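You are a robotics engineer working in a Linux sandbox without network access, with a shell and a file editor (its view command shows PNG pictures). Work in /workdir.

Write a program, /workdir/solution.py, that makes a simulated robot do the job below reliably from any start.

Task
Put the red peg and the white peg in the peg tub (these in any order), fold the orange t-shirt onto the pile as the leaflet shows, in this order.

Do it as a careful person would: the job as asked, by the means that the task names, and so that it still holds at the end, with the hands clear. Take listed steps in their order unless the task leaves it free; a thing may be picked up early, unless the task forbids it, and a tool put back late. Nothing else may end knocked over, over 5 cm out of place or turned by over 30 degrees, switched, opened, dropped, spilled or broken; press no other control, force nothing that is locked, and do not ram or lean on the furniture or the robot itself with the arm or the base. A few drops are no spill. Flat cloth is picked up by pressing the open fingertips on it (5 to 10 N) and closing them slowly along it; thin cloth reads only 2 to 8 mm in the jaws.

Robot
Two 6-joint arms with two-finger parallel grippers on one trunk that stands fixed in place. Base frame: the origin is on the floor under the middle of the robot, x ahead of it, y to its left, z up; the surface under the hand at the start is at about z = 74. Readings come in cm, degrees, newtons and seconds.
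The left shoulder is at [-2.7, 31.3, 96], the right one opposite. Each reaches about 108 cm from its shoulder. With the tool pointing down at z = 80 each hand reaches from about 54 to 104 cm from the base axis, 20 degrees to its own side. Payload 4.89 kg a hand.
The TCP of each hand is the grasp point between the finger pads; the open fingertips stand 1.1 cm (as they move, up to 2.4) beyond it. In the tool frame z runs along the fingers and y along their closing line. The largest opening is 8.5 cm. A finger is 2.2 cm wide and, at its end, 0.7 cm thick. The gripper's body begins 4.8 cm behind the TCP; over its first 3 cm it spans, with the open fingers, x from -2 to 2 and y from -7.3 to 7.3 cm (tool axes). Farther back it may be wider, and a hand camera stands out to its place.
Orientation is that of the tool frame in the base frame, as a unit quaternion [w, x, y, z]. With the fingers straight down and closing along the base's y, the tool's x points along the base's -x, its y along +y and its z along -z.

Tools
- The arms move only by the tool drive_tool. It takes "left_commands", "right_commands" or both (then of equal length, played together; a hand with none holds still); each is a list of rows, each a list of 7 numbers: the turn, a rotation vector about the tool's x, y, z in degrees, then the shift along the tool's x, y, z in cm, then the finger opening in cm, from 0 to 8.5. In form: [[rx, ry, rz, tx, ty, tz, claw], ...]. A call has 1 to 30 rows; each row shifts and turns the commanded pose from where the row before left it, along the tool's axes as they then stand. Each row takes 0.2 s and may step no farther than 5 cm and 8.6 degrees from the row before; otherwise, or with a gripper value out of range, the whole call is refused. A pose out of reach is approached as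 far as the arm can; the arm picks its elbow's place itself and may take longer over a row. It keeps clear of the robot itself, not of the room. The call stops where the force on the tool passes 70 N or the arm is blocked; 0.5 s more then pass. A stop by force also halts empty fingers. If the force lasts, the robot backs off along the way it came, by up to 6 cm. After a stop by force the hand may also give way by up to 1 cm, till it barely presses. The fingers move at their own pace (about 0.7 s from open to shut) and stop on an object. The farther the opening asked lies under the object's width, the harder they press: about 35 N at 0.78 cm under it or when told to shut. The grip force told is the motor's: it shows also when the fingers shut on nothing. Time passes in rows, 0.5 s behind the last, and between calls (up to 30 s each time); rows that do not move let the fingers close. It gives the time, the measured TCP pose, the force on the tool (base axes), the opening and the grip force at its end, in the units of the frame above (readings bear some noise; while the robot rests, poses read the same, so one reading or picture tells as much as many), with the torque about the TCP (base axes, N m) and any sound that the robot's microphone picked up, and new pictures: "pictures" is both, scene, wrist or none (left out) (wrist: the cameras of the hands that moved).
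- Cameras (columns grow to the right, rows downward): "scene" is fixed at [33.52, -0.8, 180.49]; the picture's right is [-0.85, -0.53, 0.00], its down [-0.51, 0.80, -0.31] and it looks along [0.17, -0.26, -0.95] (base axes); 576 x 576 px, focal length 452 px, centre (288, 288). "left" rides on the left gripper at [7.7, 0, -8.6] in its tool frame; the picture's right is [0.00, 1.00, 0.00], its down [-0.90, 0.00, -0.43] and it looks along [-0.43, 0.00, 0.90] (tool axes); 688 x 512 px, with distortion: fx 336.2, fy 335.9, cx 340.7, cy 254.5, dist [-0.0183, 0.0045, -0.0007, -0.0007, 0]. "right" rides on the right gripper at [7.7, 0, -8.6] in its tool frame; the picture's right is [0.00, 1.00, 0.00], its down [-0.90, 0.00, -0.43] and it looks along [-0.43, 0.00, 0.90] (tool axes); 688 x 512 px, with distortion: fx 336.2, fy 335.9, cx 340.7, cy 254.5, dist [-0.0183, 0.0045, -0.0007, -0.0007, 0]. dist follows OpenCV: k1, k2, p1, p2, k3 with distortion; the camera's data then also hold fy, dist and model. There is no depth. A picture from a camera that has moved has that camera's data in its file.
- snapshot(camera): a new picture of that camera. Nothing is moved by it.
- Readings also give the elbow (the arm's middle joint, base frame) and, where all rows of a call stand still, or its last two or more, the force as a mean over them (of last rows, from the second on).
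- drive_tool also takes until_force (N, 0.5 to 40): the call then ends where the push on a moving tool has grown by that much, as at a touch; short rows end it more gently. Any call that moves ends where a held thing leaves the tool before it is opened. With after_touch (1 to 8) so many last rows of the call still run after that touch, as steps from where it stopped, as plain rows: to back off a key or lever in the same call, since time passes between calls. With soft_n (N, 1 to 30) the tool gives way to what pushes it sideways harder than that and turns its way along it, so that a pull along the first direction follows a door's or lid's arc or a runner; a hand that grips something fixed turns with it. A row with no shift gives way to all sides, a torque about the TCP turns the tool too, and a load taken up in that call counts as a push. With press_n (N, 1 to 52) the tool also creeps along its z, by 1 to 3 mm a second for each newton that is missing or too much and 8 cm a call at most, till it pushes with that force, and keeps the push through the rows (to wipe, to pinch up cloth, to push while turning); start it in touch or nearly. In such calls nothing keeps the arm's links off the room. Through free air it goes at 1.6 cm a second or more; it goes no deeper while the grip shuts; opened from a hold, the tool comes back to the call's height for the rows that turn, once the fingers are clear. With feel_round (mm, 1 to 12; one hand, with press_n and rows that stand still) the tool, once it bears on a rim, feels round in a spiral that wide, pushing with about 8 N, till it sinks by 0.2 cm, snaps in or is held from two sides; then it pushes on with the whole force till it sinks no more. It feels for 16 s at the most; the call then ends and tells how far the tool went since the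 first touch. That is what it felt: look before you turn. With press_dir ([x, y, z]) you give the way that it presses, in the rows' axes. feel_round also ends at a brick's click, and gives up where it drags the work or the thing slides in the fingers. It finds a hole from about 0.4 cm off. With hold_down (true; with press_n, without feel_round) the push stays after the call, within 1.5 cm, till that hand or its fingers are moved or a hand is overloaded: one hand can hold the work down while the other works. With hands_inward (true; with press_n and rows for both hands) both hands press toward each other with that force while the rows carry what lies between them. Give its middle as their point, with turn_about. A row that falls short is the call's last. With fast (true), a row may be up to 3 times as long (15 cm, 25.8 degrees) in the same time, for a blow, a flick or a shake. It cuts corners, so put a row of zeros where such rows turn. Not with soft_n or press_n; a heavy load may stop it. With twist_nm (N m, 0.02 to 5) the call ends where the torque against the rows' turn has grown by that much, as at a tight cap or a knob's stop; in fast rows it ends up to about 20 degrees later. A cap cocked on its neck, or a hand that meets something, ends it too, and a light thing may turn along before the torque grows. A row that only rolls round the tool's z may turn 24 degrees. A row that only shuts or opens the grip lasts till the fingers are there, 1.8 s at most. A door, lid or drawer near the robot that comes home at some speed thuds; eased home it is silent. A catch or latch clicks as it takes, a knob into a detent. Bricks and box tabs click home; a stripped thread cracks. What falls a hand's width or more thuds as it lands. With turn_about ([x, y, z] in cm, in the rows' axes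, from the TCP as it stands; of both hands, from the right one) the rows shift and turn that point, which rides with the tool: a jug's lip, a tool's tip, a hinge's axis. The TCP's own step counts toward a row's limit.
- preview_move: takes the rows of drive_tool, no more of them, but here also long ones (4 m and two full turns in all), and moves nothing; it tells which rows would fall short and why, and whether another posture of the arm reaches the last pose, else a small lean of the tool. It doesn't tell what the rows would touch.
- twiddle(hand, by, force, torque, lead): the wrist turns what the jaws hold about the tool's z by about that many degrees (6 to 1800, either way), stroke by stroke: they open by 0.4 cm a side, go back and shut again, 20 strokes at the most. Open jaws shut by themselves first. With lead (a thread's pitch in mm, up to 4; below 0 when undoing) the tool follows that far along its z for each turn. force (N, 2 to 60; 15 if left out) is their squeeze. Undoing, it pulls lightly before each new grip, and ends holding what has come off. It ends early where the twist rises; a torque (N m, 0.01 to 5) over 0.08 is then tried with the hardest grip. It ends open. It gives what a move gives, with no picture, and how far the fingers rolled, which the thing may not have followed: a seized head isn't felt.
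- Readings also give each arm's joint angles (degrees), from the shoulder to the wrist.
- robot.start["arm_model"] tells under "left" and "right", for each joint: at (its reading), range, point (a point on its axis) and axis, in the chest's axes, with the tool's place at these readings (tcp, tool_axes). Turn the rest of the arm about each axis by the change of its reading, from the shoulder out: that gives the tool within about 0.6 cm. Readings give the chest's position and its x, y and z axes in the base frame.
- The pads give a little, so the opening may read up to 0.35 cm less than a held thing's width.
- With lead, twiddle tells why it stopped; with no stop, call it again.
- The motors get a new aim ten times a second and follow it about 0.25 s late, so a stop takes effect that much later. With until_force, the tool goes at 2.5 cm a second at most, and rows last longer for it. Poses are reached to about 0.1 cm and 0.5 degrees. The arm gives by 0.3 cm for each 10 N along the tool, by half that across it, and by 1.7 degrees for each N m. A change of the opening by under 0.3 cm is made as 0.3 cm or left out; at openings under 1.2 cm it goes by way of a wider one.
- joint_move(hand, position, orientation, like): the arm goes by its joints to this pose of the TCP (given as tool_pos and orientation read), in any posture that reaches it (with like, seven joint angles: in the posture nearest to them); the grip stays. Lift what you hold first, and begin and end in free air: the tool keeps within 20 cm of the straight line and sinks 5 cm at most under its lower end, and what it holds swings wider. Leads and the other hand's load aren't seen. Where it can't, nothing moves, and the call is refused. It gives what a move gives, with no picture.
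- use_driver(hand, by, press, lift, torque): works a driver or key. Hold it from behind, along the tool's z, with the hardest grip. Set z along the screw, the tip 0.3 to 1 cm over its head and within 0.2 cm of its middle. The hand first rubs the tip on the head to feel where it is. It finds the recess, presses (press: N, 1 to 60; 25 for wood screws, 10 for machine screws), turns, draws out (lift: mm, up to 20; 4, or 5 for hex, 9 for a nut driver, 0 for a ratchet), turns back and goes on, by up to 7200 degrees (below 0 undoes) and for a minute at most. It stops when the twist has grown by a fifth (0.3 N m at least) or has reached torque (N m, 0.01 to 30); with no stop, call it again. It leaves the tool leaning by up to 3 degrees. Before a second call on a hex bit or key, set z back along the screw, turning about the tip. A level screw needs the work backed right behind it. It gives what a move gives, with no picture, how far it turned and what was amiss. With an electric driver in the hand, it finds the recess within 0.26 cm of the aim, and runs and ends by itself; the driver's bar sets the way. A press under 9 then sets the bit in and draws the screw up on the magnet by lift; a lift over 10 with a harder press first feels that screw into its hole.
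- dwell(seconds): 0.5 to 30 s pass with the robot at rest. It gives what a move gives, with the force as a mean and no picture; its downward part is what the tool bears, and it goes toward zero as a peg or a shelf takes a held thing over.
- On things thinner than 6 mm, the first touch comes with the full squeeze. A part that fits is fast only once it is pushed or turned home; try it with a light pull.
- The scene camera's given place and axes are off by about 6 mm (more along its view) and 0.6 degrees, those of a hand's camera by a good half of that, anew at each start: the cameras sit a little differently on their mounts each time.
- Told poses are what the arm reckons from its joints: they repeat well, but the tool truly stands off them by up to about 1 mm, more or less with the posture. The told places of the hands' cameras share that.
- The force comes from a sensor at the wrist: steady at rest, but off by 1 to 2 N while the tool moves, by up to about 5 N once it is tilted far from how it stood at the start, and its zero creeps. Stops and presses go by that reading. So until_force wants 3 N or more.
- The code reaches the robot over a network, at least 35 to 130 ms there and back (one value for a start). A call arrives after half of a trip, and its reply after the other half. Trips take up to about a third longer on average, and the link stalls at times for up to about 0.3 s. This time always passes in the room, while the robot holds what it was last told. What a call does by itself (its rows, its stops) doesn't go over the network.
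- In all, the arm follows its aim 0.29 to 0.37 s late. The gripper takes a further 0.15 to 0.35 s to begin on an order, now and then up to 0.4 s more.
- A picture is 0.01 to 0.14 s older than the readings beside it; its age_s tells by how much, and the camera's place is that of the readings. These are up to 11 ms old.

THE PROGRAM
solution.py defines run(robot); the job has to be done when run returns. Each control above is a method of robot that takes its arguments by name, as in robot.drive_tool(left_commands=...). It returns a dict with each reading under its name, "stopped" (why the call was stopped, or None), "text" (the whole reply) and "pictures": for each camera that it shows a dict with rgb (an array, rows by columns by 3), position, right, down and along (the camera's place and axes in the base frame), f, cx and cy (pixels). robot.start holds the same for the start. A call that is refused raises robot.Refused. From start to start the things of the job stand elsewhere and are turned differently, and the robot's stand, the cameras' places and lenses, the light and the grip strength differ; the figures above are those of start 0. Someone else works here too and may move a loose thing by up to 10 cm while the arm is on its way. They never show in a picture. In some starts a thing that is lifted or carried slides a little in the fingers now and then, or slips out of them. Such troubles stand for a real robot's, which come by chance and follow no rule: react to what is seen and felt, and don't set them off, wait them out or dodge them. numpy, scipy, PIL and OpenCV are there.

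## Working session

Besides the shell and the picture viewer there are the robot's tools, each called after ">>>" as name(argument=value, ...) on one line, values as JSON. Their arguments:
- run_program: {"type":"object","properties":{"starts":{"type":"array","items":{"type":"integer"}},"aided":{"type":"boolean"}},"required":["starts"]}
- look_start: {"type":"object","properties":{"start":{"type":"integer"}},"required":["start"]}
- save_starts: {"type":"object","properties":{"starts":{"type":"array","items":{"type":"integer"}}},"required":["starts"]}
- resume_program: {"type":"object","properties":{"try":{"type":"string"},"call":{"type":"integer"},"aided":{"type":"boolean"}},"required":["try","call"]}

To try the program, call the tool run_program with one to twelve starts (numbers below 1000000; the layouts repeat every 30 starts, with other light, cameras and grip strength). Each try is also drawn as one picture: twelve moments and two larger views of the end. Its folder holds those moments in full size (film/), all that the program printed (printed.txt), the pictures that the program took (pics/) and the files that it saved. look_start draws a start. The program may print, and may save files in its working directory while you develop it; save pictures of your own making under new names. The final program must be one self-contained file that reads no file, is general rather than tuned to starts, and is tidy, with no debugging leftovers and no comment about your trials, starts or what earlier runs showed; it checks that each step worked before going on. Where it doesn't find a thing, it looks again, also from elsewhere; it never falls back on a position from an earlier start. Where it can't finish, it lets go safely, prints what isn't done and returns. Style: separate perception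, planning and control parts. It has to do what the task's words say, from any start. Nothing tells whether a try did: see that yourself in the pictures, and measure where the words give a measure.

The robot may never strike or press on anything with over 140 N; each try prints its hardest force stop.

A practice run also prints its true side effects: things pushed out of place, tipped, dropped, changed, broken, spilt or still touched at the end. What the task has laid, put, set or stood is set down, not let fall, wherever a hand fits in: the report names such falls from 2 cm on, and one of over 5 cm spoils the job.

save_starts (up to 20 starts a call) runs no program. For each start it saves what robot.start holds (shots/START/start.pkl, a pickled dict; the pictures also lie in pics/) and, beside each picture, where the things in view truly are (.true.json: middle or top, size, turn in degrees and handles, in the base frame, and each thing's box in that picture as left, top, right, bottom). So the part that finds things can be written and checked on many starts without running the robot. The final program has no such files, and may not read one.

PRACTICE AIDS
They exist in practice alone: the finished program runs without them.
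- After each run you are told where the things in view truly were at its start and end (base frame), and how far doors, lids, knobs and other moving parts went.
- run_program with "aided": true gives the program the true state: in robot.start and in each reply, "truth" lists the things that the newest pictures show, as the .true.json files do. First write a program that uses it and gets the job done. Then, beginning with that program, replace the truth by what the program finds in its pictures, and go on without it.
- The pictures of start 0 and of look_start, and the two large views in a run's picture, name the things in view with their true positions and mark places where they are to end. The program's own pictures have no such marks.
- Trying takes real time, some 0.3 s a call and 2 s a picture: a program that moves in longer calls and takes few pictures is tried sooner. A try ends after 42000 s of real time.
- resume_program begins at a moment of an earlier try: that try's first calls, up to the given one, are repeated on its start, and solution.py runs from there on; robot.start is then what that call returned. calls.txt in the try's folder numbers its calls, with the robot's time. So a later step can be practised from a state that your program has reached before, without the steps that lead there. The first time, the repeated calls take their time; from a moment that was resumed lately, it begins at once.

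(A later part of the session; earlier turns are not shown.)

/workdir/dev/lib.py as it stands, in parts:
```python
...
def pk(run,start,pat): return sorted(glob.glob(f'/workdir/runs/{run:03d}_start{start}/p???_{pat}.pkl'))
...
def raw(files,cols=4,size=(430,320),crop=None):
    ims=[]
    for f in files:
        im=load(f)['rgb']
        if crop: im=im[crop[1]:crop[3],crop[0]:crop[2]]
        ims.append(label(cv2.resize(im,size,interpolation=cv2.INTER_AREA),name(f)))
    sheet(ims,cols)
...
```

View /tmp/s.png

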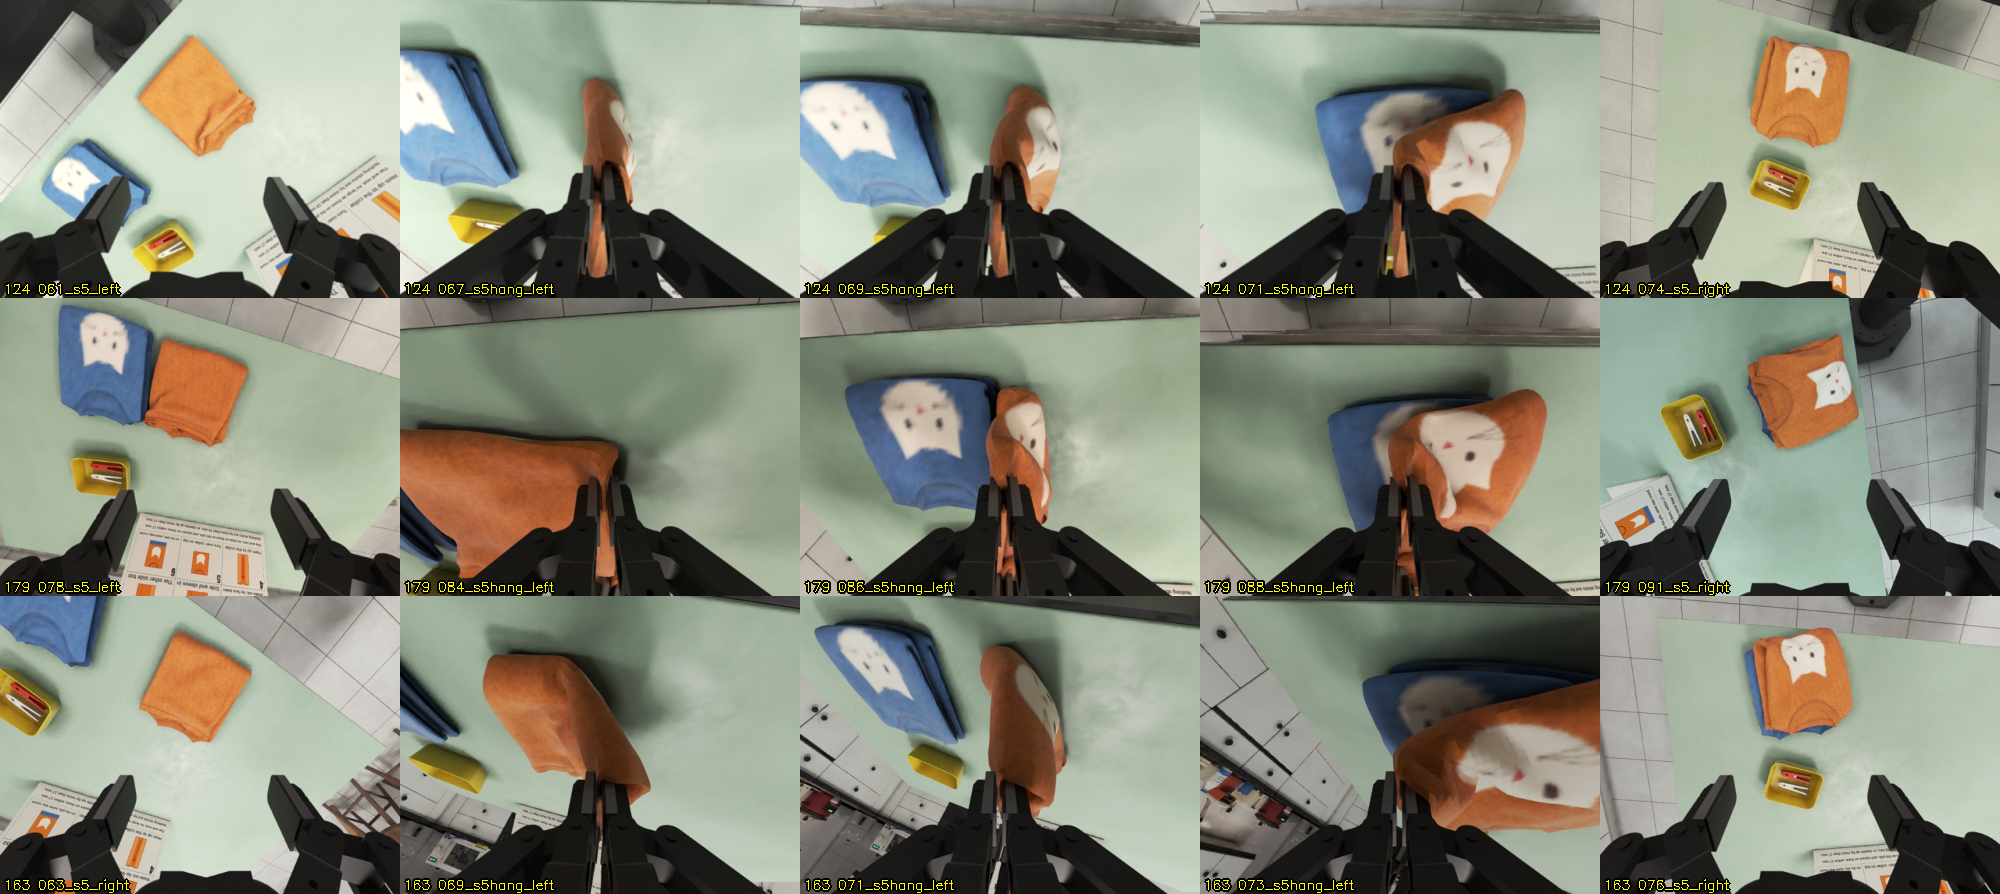

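```bash
cd /workdir; grep -n "def spin" -A32 old/src_010/35_moves.py | head -120; grep -n "def stack" -A30 old/src_010/50_job.py; grep -v picture runs/010_start17/log.txt | tail -60 | cut -c1-260
```

```text
148:def spin_moves(packet, middle):
149-    """Turns the packet round on the table under the open fingertips, till its collar is nearest."""
150-    centre = packet.frame.outer([packet.length / 2, 0])
151-    goal = np.array([packet.length / 2 + 3, max(middle - 9, min(centre[1], middle))])
152-    for hand, turn, closing in product(HANDS, (180, -180), V.get('spinclose', (0, 90))):
153-        turn -= wrap(packet.frame.angle)
154-        hold = Hold(centre, 3.0, packet.frame.angle + closing, 8.5, slack=30)
155-        keys = [Key(goal, 3.0, turn * part, mode='level', steady=10) for part in (0.25, 0.5, 0.75, 1)]
156-        yield Move({hand: hold}, {'spin': {hand: keys}}, Frame(goal + [packet.length / 2, 0], 180))
157-
158-
159-def stack_moves(packet, pile):
160-    """Lifts the packet by its fold and lays it on the pile collar first, which turns it over."""
161-    kind = V.get('tr', 'd')
162-    holds = {hand: corner_hold(packet, -SIDE[hand], kind, 1.4, 3.8) for hand in HANDS}
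163-    start = packet.frame.local([inner_point(holds[hand]) for hand in HANDS])
164-    inset, span = start[:, 0].mean(), start[1, 1] - start[0, 1]
165-    hanging = packet.length - inset
166-    twist = wrap(pile.frame.angle - packet.frame.angle - 180)
167-    turns = (twist, twist - 360 * np.sign(twist)) if abs(twist) > 120 else (twist,)
168-    top = packet.frame.outer([inset + 7, 0])
169-    for turn, far in product(turns, (15, 12, 9.5)):
170-        path = [(far, hanging + 8.5), (far - 1.5 * (far > 10), hanging + 2.5), (min(4, far - 7), hanging - 3),
171-                (-4, 10), (inset - packet.length / 2, pile.height + 2.2)]
172-        legs = {'lift': {}, 'lay': {}}
173-        for hand, hold in holds.items():
174-            mirror = -2 * wrap(hold.closing - packet.frame.angle, 180) * (kind == 'd') * V.get('trmirror', 1)
175-            out = SIDE[hand] * span / 2
176-            rise = [Key(packet.frame.outer([inset + 2, -out]), 10, mirror / 4, 0.25),
177-                    Key(packet.frame.outer([inset + 7, -out]), hanging + 7, mirror / 2, 0.5)]
178-            count = int(abs(turn) / 18)
179-            for part in np.arange(1, count + 1) / max(count, 1):
180-                line = Frame(top + 0.6 * part ** 2 * (pile.frame.outer([far, 0]) - top), packet.frame.angle + part * turn)
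289:    def stack(self, packet):
290-        pile = self.see_pile()
291-        if V.get('spin') == 1:
292-            TAG[0] = 'spin'
293-            self.spin(packet)
294-        if V.get('spin') == 2:
295-            TAG[0] = 'spin'
296-            self.handle(turn_moves(packet, self.middle, self.arms))
297-
298-        def see():
299-            on_pile = pile.distance(self.place + 11 * towards(self.shirt_angle)) == 0
300-            return self.measure(packet.length, 18, 1.5 + pile.height * on_pile, 20)
301-
302-        def on_pile(shirt):
303-            return pile.distance(shirt.frame.outer([shirt.length / 2, 0])) == 0
304-
305-        self.until('stacking the shirt', see, on_pile, lambda shirt: self.handle(stack_moves(shirt, pile)), 2)
306-
307-    def fold_shirt(self):
308-        self.see_pile()
309-        self.middle = self.left_of_things() + 24.8
310-        self.open_heap()
311-        shirt = self.lay_flat()
312-        shirt = self.fold_side(shirt, -1, shirt.width / 2)
313-        folded = np.nanmedian(extents(shirt.points, 0, np.arange(3, 22.5))[0])
314-        shirt = self.fold_side(shirt, 1, folded)
315-        self.stack(self.fold_hem(shirt))
316-
317-
318-PEGS = {'white': -1, 'red': 1}
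319-
   truth s4x0 {'centre': [22.7, 27.3, 0.7], 'corners': [[42.2, 34.7, 0.9], [0.2, 36.5, 0.7], [-0.4, 18.8, 0.4], [40.9, 17.2, 0.6]], 'top_z': 77.5, 'own_corners': [[0.9, 23.7, 1.1], [1.8, 32.5, 1.8], [32.7, 31.9, 1.5], [31.9, 23.4, 1.5]], 'lies_open': 0.55, 'ne
  t=328.4 real=3991 n=5 {'press_n': 7}  l:[1.6, 35.8, 0.3, 43.1, -20.0, -25.5] w=0.33 F=[0.4, -1.9, 9.1] r:[0.9, 20.0, 0.2, 133.3, -15.2, 24.2] w=0.2 F=[1.4, 0.4, 7.6]
   truth s4x1 {'centre': [22.1, 27.3, 0.7], 'corners': [[41.8, 34.7, 1.0], [2.8, 37.7, 0.3], [-0.2, 19.0, 0.3], [40.6, 17.3, 0.6]], 'top_z': 77.5, 'own_corners': [[-0.1, 23.6, 1.4], [0.9, 33.1, 2.0], [32.3, 31.8, 1.5], [31.5, 23.4, 1.5]], 'lies_open': 0.56, 'n
   truth s4x1 {'centre': [22.1, 27.3, 0.7], 'corners': [[41.8, 34.7, 1.0], [2.8, 37.7, 0.3], [-0.2, 19.0, 0.3], [40.6, 17.3, 0.6]], 'top_z': 77.5, 'own_corners': [[-0.1, 23.6, 1.4], [0.9, 33.1, 2.0], [32.3, 31.8, 1.5], [31.5, 23.4, 1.5]], 'lies_open': 0.56, 'n
  t=333.2 real=4093 n=15   l:[39.3, 34.0, 2.4, 43.1, -5.3, -9.3] w=0.33 F=[-0.6, -0.6, 0.5] r:[39.3, 19.5, 2.1, 133.5, -4.1, 9.7] w=0.2 F=[0.1, -0.2, 0.2]
   truth s4x2 {'centre': [32.3, 27.1, 1.3], 'corners': [[41.6, 17.5, 0.3], [42.1, 34.8, 0.4], [23.9, 37.6, 1.4], [23.2, 17.5, 2.1]], 'top_z': 78.3, 'own_corners': [[39.0, 23.0, 3.7], [39.8, 31.8, 3.8], [33.2, 31.8, 1.4], [33.1, 24.2, 1.4]], 'lies_open': 0.27, 
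   truth s4x2 {'centre': [32.3, 27.1, 1.3], 'corners': [[41.6, 17.5, 0.3], [42.1, 34.8, 0.4], [23.9, 37.6, 1.4], [23.2, 17.5, 2.1]], 'top_z': 78.3, 'own_corners': [[39.0, 23.0, 3.7], [39.8, 31.8, 3.8], [33.2, 31.8, 1.4], [33.1, 24.2, 1.4]], 'lies_open': 0.27, 
  t=335.1 real=4138 n=2   l:[39.3, 34.0, 2.4, 43.1, -5.3, -9.3] w=3.6 F=[-0.7, -0.5, 0.2] r:[39.3, 19.5, 2.1, 133.4, -4.0, 9.7] w=3.6 F=[0.2, -0.3, -0.3]
  t=337.0 real=4173 n=2   l:[39.5, 34.0, 9.2, 43.1, -5.5, -9.3] w=3.6 F=[-0.4, -0.7, -0.1] r:[39.2, 19.5, 9.1, 133.4, -3.9, 9.9] w=3.6 F=[0.3, -0.1, -0.4]
  t=343.9 real=4194 n=27   l:[41.8, 26.2, 49.1, -6.9, -9.8, 1.4] w=8.52 F=[-0.2, -0.7, -0.3] r:[19.3, -83.3, 38.0, -40.1, -0.1, 0.1] w=3.6 F=[0.6, -0.4, -0.3]
   truth s4 {'centre': [32.4, 27.2, 1.2], 'corners': [[43.9, 19.2, 1.0], [43.6, 36.3, 1.5], [23.6, 37.5, 2.4], [23.0, 17.5, 1.9]], 'top_z': 77.6, 'own_corners': [[43.9, 23.4, 0.4], [43.9, 32.7, 0.5], [33.1, 31.8, 1.3], [33.0, 24.2, 1.4]], 'lies_open': 0.28, 'n
MEAS s4 [23.0, 27.2] -0.2 len 21.6 
     left [10.6, 10.4, 10.4, 10.0, 10.0] 
     right [-10.4, -10.4, -10.4, -10.0, -9.8]
  t=349.7 real=4210 n=18   l:[19.6, 67.4, 38.0, 40.0, -0.3, -0.2] w=8.52 F=[-0.2, -0.3, -0.5] r:[18.0, -5.6, 31.7, 49.1, -6.5, -7.6] w=8.52 F=[0.6, -0.4, -0.1]
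   truth s4 {'centre': [32.4, 27.2, 1.2], 'corners': [[43.9, 19.2, 1.0], [43.6, 36.3, 1.5], [23.6, 37.5, 2.4], [23.0, 17.5, 1.9]], 'top_z': 77.6, 'own_corners': [[43.9, 23.4, 0.4], [43.9, 32.7, 0.5], [33.1, 31.8, 1.3], [33.0, 24.2, 1.4]], 'lies_open': 0.28, 'n
PILE [14.5, -9.6] 2.6 [22.6, 18.7] true [14.3, -9.6, 3.1] 3.0
   plan spin 2.5 cost 8.5 pen 2.0 {'l': [24.0, 35.7, 179.8], 'r': [23.6, 18.7, 179.8]} 1.9s
  t=356.7 real=4231 n=16   l:[24.0, 35.9, 7.3, -90.1, 5.2, 0.2] w=3.8 F=[-0.5, -0.3, -0.3] r:[23.5, 18.8, 7.3, 89.9, 4.9, -0.1] w=3.8 F=[0.4, -0.4, -0.1]
  t=357.8 real=4242 n=2   l:[24.0, 35.7, 1.4, -90.1, 4.9, 0.1] w=3.8 F=[0.1, -0.1, 0.7] r:[23.6, 18.8, 1.4, 89.9, 4.9, -0.1] w=3.8 F=[0.3, -0.1, 0.2]
   truth spinx0 {'centre': [32.4, 27.1, 1.1], 'corners': [[43.9, 19.1, 1.0], [43.6, 36.3, 1.5], [23.6, 37.6, 1.2], [23.0, 17.4, 1.5]], 'top_z': 77.5, 'own_corners': [[43.9, 23.4, 0.4], [43.9, 32.7, 0.5], [33.0, 31.8, 1.3], [33.0, 24.2, 1.4]], 'lies_open': 0.29
   truth spinx0 {'centre': [32.4, 27.1, 1.1], 'corners': [[43.9, 19.1, 1.0], [43.6, 36.3, 1.5], [23.6, 37.6, 1.2], [23.0, 17.4, 1.5]], 'top_z': 77.5, 'own_corners': [[43.9, 23.4, 0.4], [43.9, 32.7, 0.5], [33.0, 31.8, 1.3], [33.0, 24.2, 1.4]], 'lies_open': 0.29
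  t=362.0 real=4371 n=5 {'press_n': 7}  l:[24.0, 35.7, 0.9, -90.2, 4.9, 0.1] w=0.75 F=[-0.1, -0.9, 6.1] r:[23.7, 18.8, 0.8, 90.0, 5.3, 0.2] w=0.68 F=[0.2, -0.2, 6.6]
   truth spinx1 {'centre': [31.5, 27.2, 1.1], 'corners': [[42.7, 18.7, 0.9], [42.3, 36.8, 2.0], [24.2, 38.0, 1.4], [23.2, 17.3, 0.0]], 'top_z': 77.2, 'own_corners': [[43.0, 23.1, 0.5], [42.7, 33.3, 0.5], [31.9, 31.8, 1.2], [32.1, 24.4, 1.2]], 'lies_open': 0.27
   truth spinx1 {'centre': [31.5, 27.2, 1.1], 'corners': [[42.7, 18.6, 0.9], [42.3, 36.8, 2.0], [24.2, 38.0, 1.4], [23.2, 17.3, 0.0]], 'top_z': 77.2, 'own_corners': [[43.0, 23.1, 0.5], [42.7, 33.3, 0.5], [31.9, 31.8, 1.2], [32.1, 24.4, 1.2]], 'lies_open': 0.27
  t=367.2 real=4530 n=22   l:[8.5, 30.9, 23.7, 0.1, -6.7, -8.7] w=0.68 F=[0.3, -0.4, -0.4] r:[25.6, 31.0, 23.5, 179.5, 10.7, 18.9] w=0.56 F=[-0.3, -0.6, -0.7]
  t=370.1 real=4606 n=11   l:[8.5, 10.8, 2.3, -0.3, -10.3, -4.2] w=0.68 F=[0.2, -0.1, 0.1] r:[25.6, 10.8, 2.3, 180.3, -4.4, 10.1] w=0.52 F=[0.0, 0.2, 0.1]
   truth spinx2 {'centre': [16.6, 18.5, 1.3], 'corners': [[27.3, 10.7, 2.5], [28.0, 30.3, 1.0], [4.3, 28.7, 0.6], [6.6, 10.2, 1.4]], 'top_z': 78.1, 'own_corners': [[25.0, 30.3, 0.2], [6.5, 28.3, 0.2], [10.8, 20.2, 1.4], [20.1, 19.7, 1.1]], 'lies_open': 0.31, '
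   truth spinx2 {'centre': [16.6, 18.5, 1.3], 'corners': [[27.3, 10.7, 2.5], [28.0, 30.3, 1.0], [4.3, 28.7, 0.6], [6.6, 10.2, 1.4]], 'top_z': 78.1, 'own_corners': [[25.0, 30.3, 0.2], [6.5, 28.3, 0.2], [10.8, 20.2, 1.4], [20.1, 19.7, 1.1]], 'lies_open': 0.31, '
  t=372.0 real=4650 n=2   l:[8.5, 10.8, 2.3, -0.2, -10.3, -4.3] w=3.68 F=[-0.3, -0.3, -0.2] r:[25.7, 10.8, 2.3, 180.3, -4.5, 10.0] w=3.64 F=[0.1, 0.4, 0.0]
  t=373.1 real=4675 n=2   l:[8.4, 10.8, 9.3, -0.2, -10.2, -4.3] w=3.68 F=[-0.7, -0.2, -0.2] r:[25.6, 10.8, 9.3, 180.2, -4.3, 10.2] w=3.64 F=[0.1, -0.2, -0.1]
  t=381.3 real=4710 n=30   l:[21.9, 16.9, 34.3, -22.0, -9.2, 3.8] w=8.52 F=[-0.2, -0.4, -0.8] r:[19.7, -83.1, 38.3, 320.2, 0.2, -0.2] w=3.64 F=[0.4, -0.4, -0.4]
   truth s5 {'centre': [16.6, 18.5, 1.2], 'corners': [[27.1, 9.5, 1.7], [28.1, 30.5, 0.9], [4.3, 28.7, 0.5], [7.0, 8.8, 2.4]], 'top_z': 77.8, 'own_corners': [[25.0, 30.5, 0.2], [6.5, 28.3, 0.2], [10.9, 20.3, 1.5], [20.1, 19.8, 1.2]], 'lies_open': 0.33, 'neck':
MEAS s5 [17.4, 8.6] 93.1 len 21.9 
     left [10.3, 10.9, 11.6, 11.8, 12.0] 
     right [-10.6, -11.0, -11.2, -12.0, -12.0]
   plan s5 2.5 cost 7.8 pen 0 {'l': [26.1, 9.8, 273.1], 'r': [8.9, 8.9, 273.1]} 10.3s
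  t=399.1 real=4786 n=29   l:[26.1, 9.8, 7.4, 3.1, -8.2, 4.4] w=3.83 F=[0.1, -0.4, -0.3] r:[9.2, 8.8, 7.5, 3.0, 7.7, 5.4] w=3.93 F=[0.0, -0.3, -0.2]
  t=400.2 real=4804 n=2   l:[26.1, 9.8, 1.4, 3.0, -8.6, 4.6] w=3.83 F=[-0.1, -0.2, 0.0] r:[8.9, 9.0, 1.4, 3.0, 7.7, 5.4] w=3.93 F=[0.3, -0.6, 0.3]
   truth s5x0 {'centre': [16.6, 18.5, 1.2], 'corners': [[27.2, 9.5, 1.4], [28.1, 30.5, 0.9], [4.3, 28.7, 0.5], [6.8, 8.7, 1.8]], 'top_z': 77.2, 'own_corners': [[25.0, 30.5, 0.2], [6.5, 28.3, 0.2], [10.8, 20.2, 1.4], [20.1, 19.8, 1.2]], 'lies_open': 0.33, 'neck
   truth s5x0 {'centre': [16.6, 18.5, 1.2], 'corners': [[27.2, 9.5, 1.4], [28.1, 30.5, 0.9], [4.3, 28.7, 0.5], [6.8, 8.7, 1.8]], 'top_z': 77.2, 'own_corners': [[25.0, 30.5, 0.2], [6.5, 28.3, 0.2], [10.8, 20.2, 1.4], [20.1, 19.8, 1.2]], 'lies_open': 0.33, 'neck
  t=411.7 real=5240 n=5 {'press_n': 7}  l:[26.0, 9.9, 0.5, 3.0, -8.2, 5.2] w=0.64 F=[0.6, 1.4, 7.3] r:[9.1, 9.1, 0.9, 3.0, 7.8, 5.8] w=0.64 F=[0.2, 1.4, 6.9]
   truth s5x1 {'centre': [16.7, 17.7, 1.1], 'corners': [[27.3, 9.8, 0.8], [28.3, 29.0, 1.0], [4.2, 27.8, 0.6], [6.8, 8.7, 0.2]], 'top_z': 77.3, 'own_corners': [[25.4, 29.1, 0.2], [6.4, 27.6, 0.2], [10.8, 19.5, 1.3], [20.2, 19.1, 1.2]], 'lies_open': 0.32, 'neck
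   truth s5x1 {'centre': [16.7, 17.7, 1.1], 'corners': [[27.3, 9.8, 0.8], [28.3, 29.0, 1.0], [4.2, 27.8, 0.6], [6.8, 8.7, 0.2]], 'top_z': 77.3, 'own_corners': [[25.4, 29.1, 0.2], [6.4, 27.6, 0.2], [10.8, 19.5, 1.3], [20.2, 19.1, 1.2]], 'lies_open': 0.32, 'neck
  t=416.6 real=5377 n=20   l:[24.0, 10.7, 28.1, 92.8, 9.3, -5.4] w=0.44 F=[-0.5, -0.1, -0.5] r:[24.8, -6.6, 28.0, 92.1, 7.8, 7.4] w=0.44 F=[0.0, 0.1, -0.5]
   truth s5hang {'centre': [24.4, 1.5, 19.0], 'corners': [[25.7, 11.9, 11.4], [21.0, 12.6, 8.9], [20.6, -11.0, 9.4], [26.0, -8.6, 25.4]], 'top_z': 103.6, 'own_corners': [[23.7, 10.8, 7.9], [22.5, -10.6, 8.8], [23.9, -3.4, 16.0], [23.5, 5.1, 16.4]], 'lies_open'
   truth s5hang {'centre': [24.3, 1.5, 19.0], 'corners': [[25.5, 11.9, 11.4], [20.8, 12.6, 8.9], [20.2, -11.1, 9.5], [25.9, -8.6, 25.3]], 'top_z': 103.6, 'own_corners': [[23.5, 10.8, 7.9], [22.1, -10.6, 8.9], [23.7, -3.4, 16.1], [23.4, 5.0, 16.4]], 'lies_open'
   truth s5hang {'centre': [24.2, 1.5, 19.0], 'corners': [[26.0, -8.6, 25.3], [25.5, 11.7, 13.7], [20.4, 12.6, 8.9], [20.3, -11.0, 9.5]], 'top_z': 103.6, 'own_corners': [[23.2, 10.7, 7.9], [22.3, -10.5, 8.9], [23.6, -3.4, 16.1], [23.4, 5.0, 16.4]], 'lies_open'
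  t=420.8 real=5490 n=16   l:[5.9, -1.4, 6.3, 92.5, 32.9, 3.4] w=0.4 F=[0.3, 0.1, 0.5] r:[6.7, -18.7, 6.4, 92.8, 7.0, 8.0] w=0.44 F=[0.6, 0.0, -0.1]
   truth s5x2 {'centre': [14.6, -10.6, 5.1], 'corners': [[22.8, -23.1, 0.7], [25.2, 0.4, 4.4], [5.6, -0.2, 6.7], [6.6, -21.4, 6.0]], 'top_z': 81.9, 'own_corners': [[25.1, -1.6, 4.7], [22.8, -22.1, 0.2], [17.1, -15.9, 5.3], [16.8, -7.1, 5.5]], 'lies_open': 0.32
   truth s5x2 {'centre': [14.6, -10.6, 5.1], 'corners': [[22.8, -23.1, 0.7], [25.2, 0.4, 4.4], [5.6, -0.2, 6.7], [6.6, -21.4, 6.0]], 'top_z': 81.9, 'own_corners': [[25.1, -1.6, 4.7], [22.8, -22.1, 0.2], [17.1, -15.9, 5.3], [16.8, -7.1, 5.5]], 'lies_open': 0.32
  t=422.6 real=5534 n=2   l:[5.9, -1.4, 6.3, 92.5, 32.8, 3.3] w=3.6 F=[0.0, 0.3, 0.3] r:[6.7, -18.7, 6.4, 92.8, 7.0, 8.0] w=3.64 F=[0.3, -0.2, 0.1]
  t=423.7 real=5550 n=2   l:[5.8, -1.4, 13.3, 92.5, 32.8, 3.3] w=3.6 F=[-0.1, -0.1, -0.5] r:[6.6, -18.7, 13.4, 92.7, 7.0, 8.1] w=3.64 F=[0.4, -0.5, -0.6]
  t=429.3 real=5561 n=18   l:[19.6, 67.4, 38.2, 39.9, 0.1, 0.3] w=3.6 F=[-0.2, 0.0, -0.6] r:[17.6, -5.6, 38.5, 49.5, -6.1, -7.6] w=8.52 F=[0.7, -0.3, 0.4]
   truth s5 {'centre': [14.6, -10.6, 5.1], 'corners': [[23.4, -22.6, 1.5], [25.2, 0.4, 4.3], [5.2, -0.7, 5.2], [5.8, -20.9, 6.6]], 'top_z': 81.5, 'own_corners': [[25.1, -1.6, 4.7], [22.8, -22.1, 0.2], [17.2, -15.9, 5.3], [16.9, -7.1, 5.5]], 'lies_open': 0.33, 
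MEAS s5 [4.9, -10.5] -0.1 len 21.4 
     left [9.9, 10.2, 10.8, 11.0, 11.0] 
     right [-10.3, -10.2, -10.4, -11.2, -10.6]
  t=435.1 real=5578 n=18   l:[19.6, 67.8, 38.0, 39.9, -0.0, -0.3] w=3.6 F=[-0.2, -0.5, -0.2] r:[19.6, -83.1, 37.9, -40.0, -0.3, 0.2] w=8.52 F=[0.3, -0.7, 0.3]
END
```

```bash
cd /workdir; ls runs/010_start17 | tail -50 | tr '\n' ' '; ls runs/010_start12 | tail -45 | tr '\n' ' '
```

```text
p033_s3x0_left.pkl p034_s3x0_right.pkl p035_s3x1_left.pkl p036_s3x1_right.pkl p037_s3x2_left.pkl p038_s3x2_right.pkl p039_s3_left.pkl p040_s3_left.pkl p041_s3x0_left.pkl p042_s3x1_left.pkl p043_s3x2_left.pkl p044_s3_left.pkl p045_s3x0_left.pkl p046_s3x1_left.pkl p047_s3x2_left.pkl p048_s3_left.pkl p049_s3x0_left.pkl p050_s3x1_left.pkl p051_s3x2_left.pkl p052_s3_left.pkl p053_s4_left.pkl p054_s4_left.pkl p055_s4x0_left.pkl p056_s4x0_right.pkl p057_s4x1_left.pkl p058_s4x1_right.pkl p059_s4x2_left.pkl p060_s4x2_right.pkl p061_s4_left.pkl p062_s4_right.pkl p063_spinx0_left.pkl p064_spinx0_right.pkl p065_spinx1_left.pkl p066_spinx1_right.pkl p067_spinx2_left.pkl p068_spinx2_right.pkl p069_s5_left.pkl p070_s5x0_left.pkl p071_s5x0_right.pkl p072_s5x1_left.pkl p073_s5x1_right.pkl p074_s5hang_scene.pkl p075_s5hang_left.pkl p076_s5hang_right.pkl p077_s5x2_left.pkl p078_s5x2_right.pkl p079_s5_right.pkl pics printed.txt solution.py p051_s3x2_left.pkl p052_s3x2_right.pkl p053_s3_left.pkl p054_s3_left.pkl p055_s3x0_right.pkl p056_s3x0_left.pkl p057_s3x1_right.pkl p058_s3x1_left.pkl p059_s3x2_right.pkl p060_s3x2_left.pkl p061_s3_left.pkl p062_s4_left.pkl p063_s4x0_left.pkl p064_s4x0_right.pkl p065_s4x2_left.pkl p066_s4x2_right.pkl p067_s4_left.pkl p068_s4x0_left.pkl p069_s4x0_right.pkl p070_s4x1_left.pkl p071_s4x1_right.pkl p072_s4x2_left.pkl p073_s4x2_right.pkl p074_s4_left.pkl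 p075_s4_right.pkl p076_spinx0_left.pkl p077_spinx0_right.pkl p078_spinx1_left.pkl p079_spinx1_right.pkl p080_spinx2_left.pkl p081_spinx2_right.pkl p082_s5_left.pkl p083_s5x0_left.pkl p084_s5x0_right.pkl p085_s5x1_left.pkl p086_s5x1_right.pkl p087_s5hang_scene.pkl p088_s5hang_left.pkl p089_s5hang_right.pkl p090_s5x2_left.pkl p091_s5x2_right.pkl p092_s5_right.pkl pics printed.txt solution.py 
```

```bash
cd /workdir; cat > /tmp/a.py <<'E'
from lib import *
fs=[]
for run,s in ((10,17),(10,12)):
    fs+=[pk(run,s,'s4_*')[-2], pk(run,s,'s5_*')[0], *pk(run,s,'s5hang_*')[:2], pk(run,s,'s5_*')[-1]]
raw(fs,5,(400,298))
E
dev/py /tmp/a.py
```

```text
(no output)
```

View /tmp/s.png

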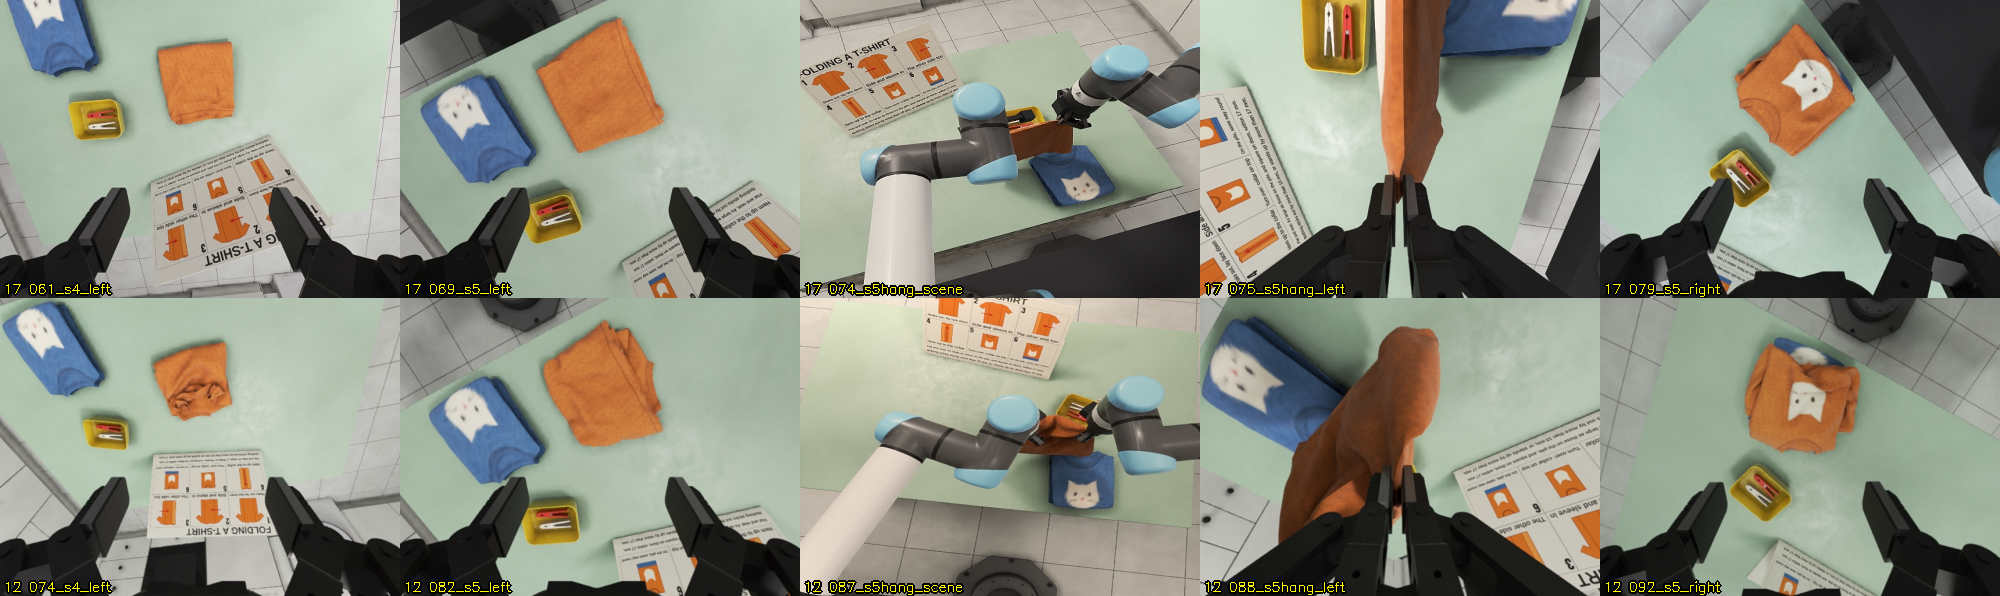

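```bash
cd /workdir; grep -n "def corner_hold" -A16 old/src_010/35_moves.py; sed -n 180,215p old/src_010/35_moves.py; for s in 0 6 13 20 4 10; do echo == $s; grep LAYOUT runs/010_start$s/log.txt | cut -c1-200; awk '/plan spin|plan s5/{f=1} f' runs/010_start$s/log.txt | grep -v -e picture -e truth | grep -e plan -e press -e MEAS -e shirt| cut -c1-220; done; ls old
```

```text
132:def corner_hold(shirt, side, kind, height, opening):
133-    inset, closing = {'d': ((0.45 * opening - 0.2,) * 2, 180 - 45 * side), 'a': ((2.5 - opening / 2, 2.0), 180),
134-                      'e': ((2.2, 2.5 - opening / 2), 90 * side), 'b': ((1.0, 2.0), 90 * side)}[kind]
135-    return Hold(shirt.frame.outer(shirt.corner(side) + np.multiply(inset, [1, -side])), height,
136-                shirt.frame.angle + closing, opening, slack=30, tilt=5 * (kind != 'b'))
137-
138-
139-def hem_up_moves(shirt, length):
140-    """Folds the hem up to the collar, so that the packet is so long."""
141-    holds = {hand: corner_hold(shirt, SIDE[hand], V.get('up', 'd'), 1.0, 3.4) for hand in HANDS}
142-    crease = Frame(shirt.frame.outer([shirt.length - length, 0]), shirt.frame.angle)
143-    for pull in V.get('pulls', (0, 6, 12, 17)):
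144-        keys = {hand: flap_keys(hold, crease, V.get('arc', 9), 2.6, 1.0, pull) for hand, hold in holds.items()}
145-        yield Move(holds, {'lay': keys}, crease.moved(-pull * towards(crease.angle)), pull)
146-
147-
148-def spin_moves(packet, middle):
                line = Frame(top + 0.6 * part ** 2 * (pile.frame.outer([far, 0]) - top), packet.frame.angle + part * turn)
                rise.append(Key(line.outer([0, -out]), hanging + 9, mirror / 2 + part * turn, 0.5))
            legs['lift'][hand] = rise
            legs['lay'][hand] = [Key(pile.frame.outer([along, out]), height, turn + mirror * flip, flip,
                                     70 * (flip - 0.5) * towards(pile.frame.angle))
                                 for (along, height), flip in zip(path, (0.5, 0.6, 0.8, 1, 1))]
        yield Move(holds, legs, pile.frame.moved(-packet.length / 2 * towards(pile.frame.angle)), 2 * (15 - far),
                   (-int(np.sign(turn)),) if abs(turn) > 120 else (1, -1))


def turn_moves(packet, middle, arms):
    """Lifts the packet by its fold, turns it by a quarter and lays it back on the table."""
    holds = {hand: corner_hold(packet, SIDE[hand], V.get('tr', 'd'), 1.4, 3.8) for hand in HANDS}
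    start = packet.frame.local([inner_point(holds[hand]) for hand in HANDS])
    inset, span = start[:, 0].mean(), start[0, 1] - start[1, 1]
    hanging = packet.length - inset
    top = packet.frame.outer([inset + 7, 0])
    for angle, aside in product(arms['left'].ahead + np.array([90, -90]), (0, 8)):
        goal, turn = Frame(np.array([17, middle - aside]), angle), wrap(angle - packet.frame.angle)
        path = [(14, hanging + 4.3), (12.5, hanging - 1.7), (4, hanging - 7), (-4, 6), (inset - packet.length / 2, 2.2)]
        legs = {'lift': {}, 'lay': {}}
        for hand in HANDS:
            out = SIDE[hand] * span / 2
            rise = [Key(packet.frame.outer([inset + 2, out]), 10), Key(packet.frame.outer([inset + 7, out]), hanging + 5)]
            for part in np.linspace(0, 1, 6)[1:]:
                line = Frame(top + part * (goal.outer([12, 0]) - top), packet.frame.angle + part * turn)
                rise.append(Key(line.outer([0, out]), hanging + 5, part * turn))
            legs['lift'][hand] = rise
            legs['lay'][hand] = [Key(goal.outer([along, out]), height, turn) for along, height in path]
        yield Move(holds, legs, goal.moved(-packet.length / 2 * towards(angle)),
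                   aside / 4 + 3 * max(0, *(arms[hand].distance(goal.outer([-10, -7 * SIDE[hand]])) - 80 for hand in HANDS)))
== 0
LAYOUT 0 {'up': 'a', 'spin': 1, 'tr': 'a', 'scoop': 1, 'spinclose': (0,)} frame 0.5 arms [[-18.9, 81.4], [-19.6, -2.6]]
   plan spin 2.5 cost 0.2 pen 0.0 {'l': [33.7, 26.4, 4.8]} 0.6s
  t=249.6 real=3138 n=2 {'press_n': 4}  l:[33.8, 26.4, 2.7, -85.4, 0.1, -0.1] w=8.51 F=[0.2, 0.2, 0.3]
  t=255.3 real=3178 n=24 {'press_n': 4}  l:[14.7, 26.4, -1.3, 90.1, -0.2, 0.3] w=8.51 F=[-0.1, -0.1, 0.3]
MEAS s5 [44.6, 27.4] 185.4 len 22.3 
   plan s5 2.5 cost 16.3 pen 0 {'l': [43.4, 35.4, 365.4], 'r': [43.4, 19.3, 365.4]} 17.3s
  t=296.9 real=3411 n=7 {'press_n': 7}  l:[41.4, 35.1, 0.7, -84.6, -5.0, -0.5] w=0.16 F=[0.3, 0.0, 6.2] r:[41.5, 19.1, 0.7, 95.6, -4.7, -0.7] w=0.0 F=[0.6, 0.6, 3.8]
stacking the shirt: the fingers did not get the cloth
MEAS s5 [44.5, 27.0] 182.4 len 22.4 
   plan s5 2.5 cost 17.4 pen 0 {'l': [43.7, 34.2, 362.4], 'r': [43.3, 19.4, 362.4]} 20.5s
  t=337.8 real=3759 n=7 {'press_n': 7}  l:[41.8, 34.0, 0.6, -87.3, -5.1, -0.7] w=0.2 F=[-0.1, -0.1, 3.4] r:[41.4, 19.4, 0.7, 92.1, -4.7, -0.1] w=0.0 F=[0.5, 0.2, 2.5]
stacking the shirt: the fingers did not get the cloth
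MEAS s5 [45.1, 26.7] 179.6 len 22.5 
TROUBLE going on after stacking the shirt
== 6
LAYOUT 6 {'up': 'b', 'spin': 1, 'tr': 'd', 'trmirror': 0, 'scoop': 1, 'lean': 40, 'press': 2.5, 'spinclose': (0,)} frame 0.5 arms [[-19.2, 63.5], [-19.9, -20.5]]
   plan spin 2.5 cost 0.3 pen 0.0 {'l': [34.3, 22.4, 4.3]} 0.6s
  t=332.6 real=3725 n=2 {'press_n': 2.5}  l:[34.3, 22.3, 2.9, -85.9, 0.2, -0.3] w=8.51 F=[-0.8, -0.2, 0.5]
  t=338.2 real=3765 n=24 {'press_n': 2.5}  l:[13.9, 22.3, 1.2, 90.1, -0.2, 0.2] w=8.51 F=[-1.1, 0.4, 0.2]
MEAS s5 [43.2, 22.8] 181.1 len 20.6 
   plan s5 2.5 cost 13.0 pen 0 {'l': [41.8, 29.9, 406.1], 'r': [40.8, 15.3, 316.1]} 10.5s
  t=367.1 real=3955 n=7 {'press_n': 7}  l:[40.5, 28.4, 0.8, -43.9, -0.2, -6.3] w=0.3 F=[-0.2, 0.4, 3.2] r:[39.5, 16.7, 0.7, 46.1, -0.5, 6.3] w=0.15 F=[-0.6, 0.7, 4.0]
MEAS s5 [6.5, -12.1] 12.7 len 27.2 
== 13
LAYOUT 13 {'up': 'a', 'spin': 1, 'tr': 'd', 'trmirror': 0, 'scoop': 1, 'spinclose': (90,), 'press': 7} frame 0.0 arms [[-49.7, 67.0], [-49.7, -17.0]]
   plan spin 2.5 cost 4.3 pen 0.0 {'l': [32.8, 22.2, 91.4]} 0.6s
  t=241.8 real=3189 n=2 {'press_n': 7}  l:[33.0, 22.2, 2.4, -178.7, 16.0, 0.3] w=8.53 F=[0.4, 0.3, 1.0]
  t=247.4 real=3303 n=24 {'press_n': 7}  l:[15.2, 22.7, -1.3, -0.2, -11.7, -0.1] w=8.57 F=[-1.5, -0.6, 8.1]
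MEAS s5 [42.9, 22.8] 182.5 len 23.1 
   plan s5 2.5 cost 21.4 pen 0 {'l': [40.6, 30.7, 407.5], 'r': [40.9, 14.7, 317.5]} 2.7s
  t=277.4 real=3540 n=7 {'press_n': 7}  l:[39.6, 29.0, 0.5, -42.6, 14.0, -20.1] w=0.31 F=[-0.6, 1.4, 1.4] r:[39.8, 16.5, 0.5, 47.6, 12.7, 21.2] w=0.41 F=[-0.1, -0.2, 6.7]
MEAS s5 [1.2, -12.6] -1.9 len 26.8 
== 20
LAYOUT 20 {'up': 'e', 'spin': 1, 'tr': 'd', 'spinclose': (90,)} frame 0.5 arms [[-18.8, 96.4], [-19.6, 12.4]]
   plan spin 2.5 cost 6.1 pen 0.0 {'l': [34.3, 20.4, 83.6]} 0.8s
  t=341.7 real=4043 n=2 {'press_n': 4}  l:[34.4, 20.4, 2.6, -186.4, 11.7, -1.0] w=8.53 F=[-1.0, 0.5, -0.9]
  t=347.2 real=4077 n=24 {'press_n': 4}  l:[13.6, 20.5, -1.3, -360.2, -8.1, 0.0] w=8.57 F=[-1.4, 0.6, 4.5]
MEAS s5 [42.2, 18.6] 173.2 len 18.9 
   plan s5 2.5 cost 47.2 pen 6 {'l': [41.5, 26.6, 398.2], 'r': [38.6, 11.0, 308.2]} 15.0s
  t=390.9 real=4372 n=5 {'press_n': 7}  l:[41.6, 26.3, 0.9, -51.9, 3.3, -12.9] w=0.36 F=[-1.9, -0.4, 7.2] r:[38.6, 11.0, 0.5, -141.8, -3.1, 3.8] w=0.21 F=[-0.8, 0.4, 6.6]
MEAS s5 [8.0, -12.4] 24.3 len 33.7 
== 4
LAYOUT 4 {'up': 'd', 'tr': 'd'} frame 0.0 arms [[-25.5, 64.3], [-25.5, -19.7]]
   plan s5 2.5 cost 44.7 pen 0 {'l': [24.3, 16.3, 226.9], 'r': [23.7, 32.4, 136.9]} 124.2s
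  t=308.6 real=4151 n=5 {'press_n': 7}  l:[24.1, 16.6, 0.5, -43.1, -13.6, 20.2] w=0.61 F=[0.6, 2.7, 8.7] r:[24.0, 32.8, 0.6, -123.0, 19.6, 20.4] w=0.38 F=[0.7, -1.8, 6.8]
MEAS s5 [5.4, -9.5] 1.5 len 22.7 
== 10
LAYOUT 10 {'up': 'd', 'arc': 11, 'spin': 1, 'tr': 'a', 'press': 7, 'spinclose': (0,)} frame 0.0 arms [[-54.6, 48.4], [-54.6, -35.6]]
solution_009.py
src_009
src_010
src_011
src_012
```

```bash
cd /workdir; cat > /tmp/a.py <<'E'
from lib import *
fs=[]
for run,s in ((10,4),(10,0),(10,6),(10,13)):
    x0=pk(run,s,'s5x0_*');x1=pk(run,s,'s5x1_*')
    fs+=[pk(run,s,'s5_*')[0], x0[0],x1[0],x0[1],x1[1], pk(run,s,'s5_*')[-1]]
raw(fs,6,(333,248))
E
dev/py /tmp/a.py
```

```text
(no output)
```

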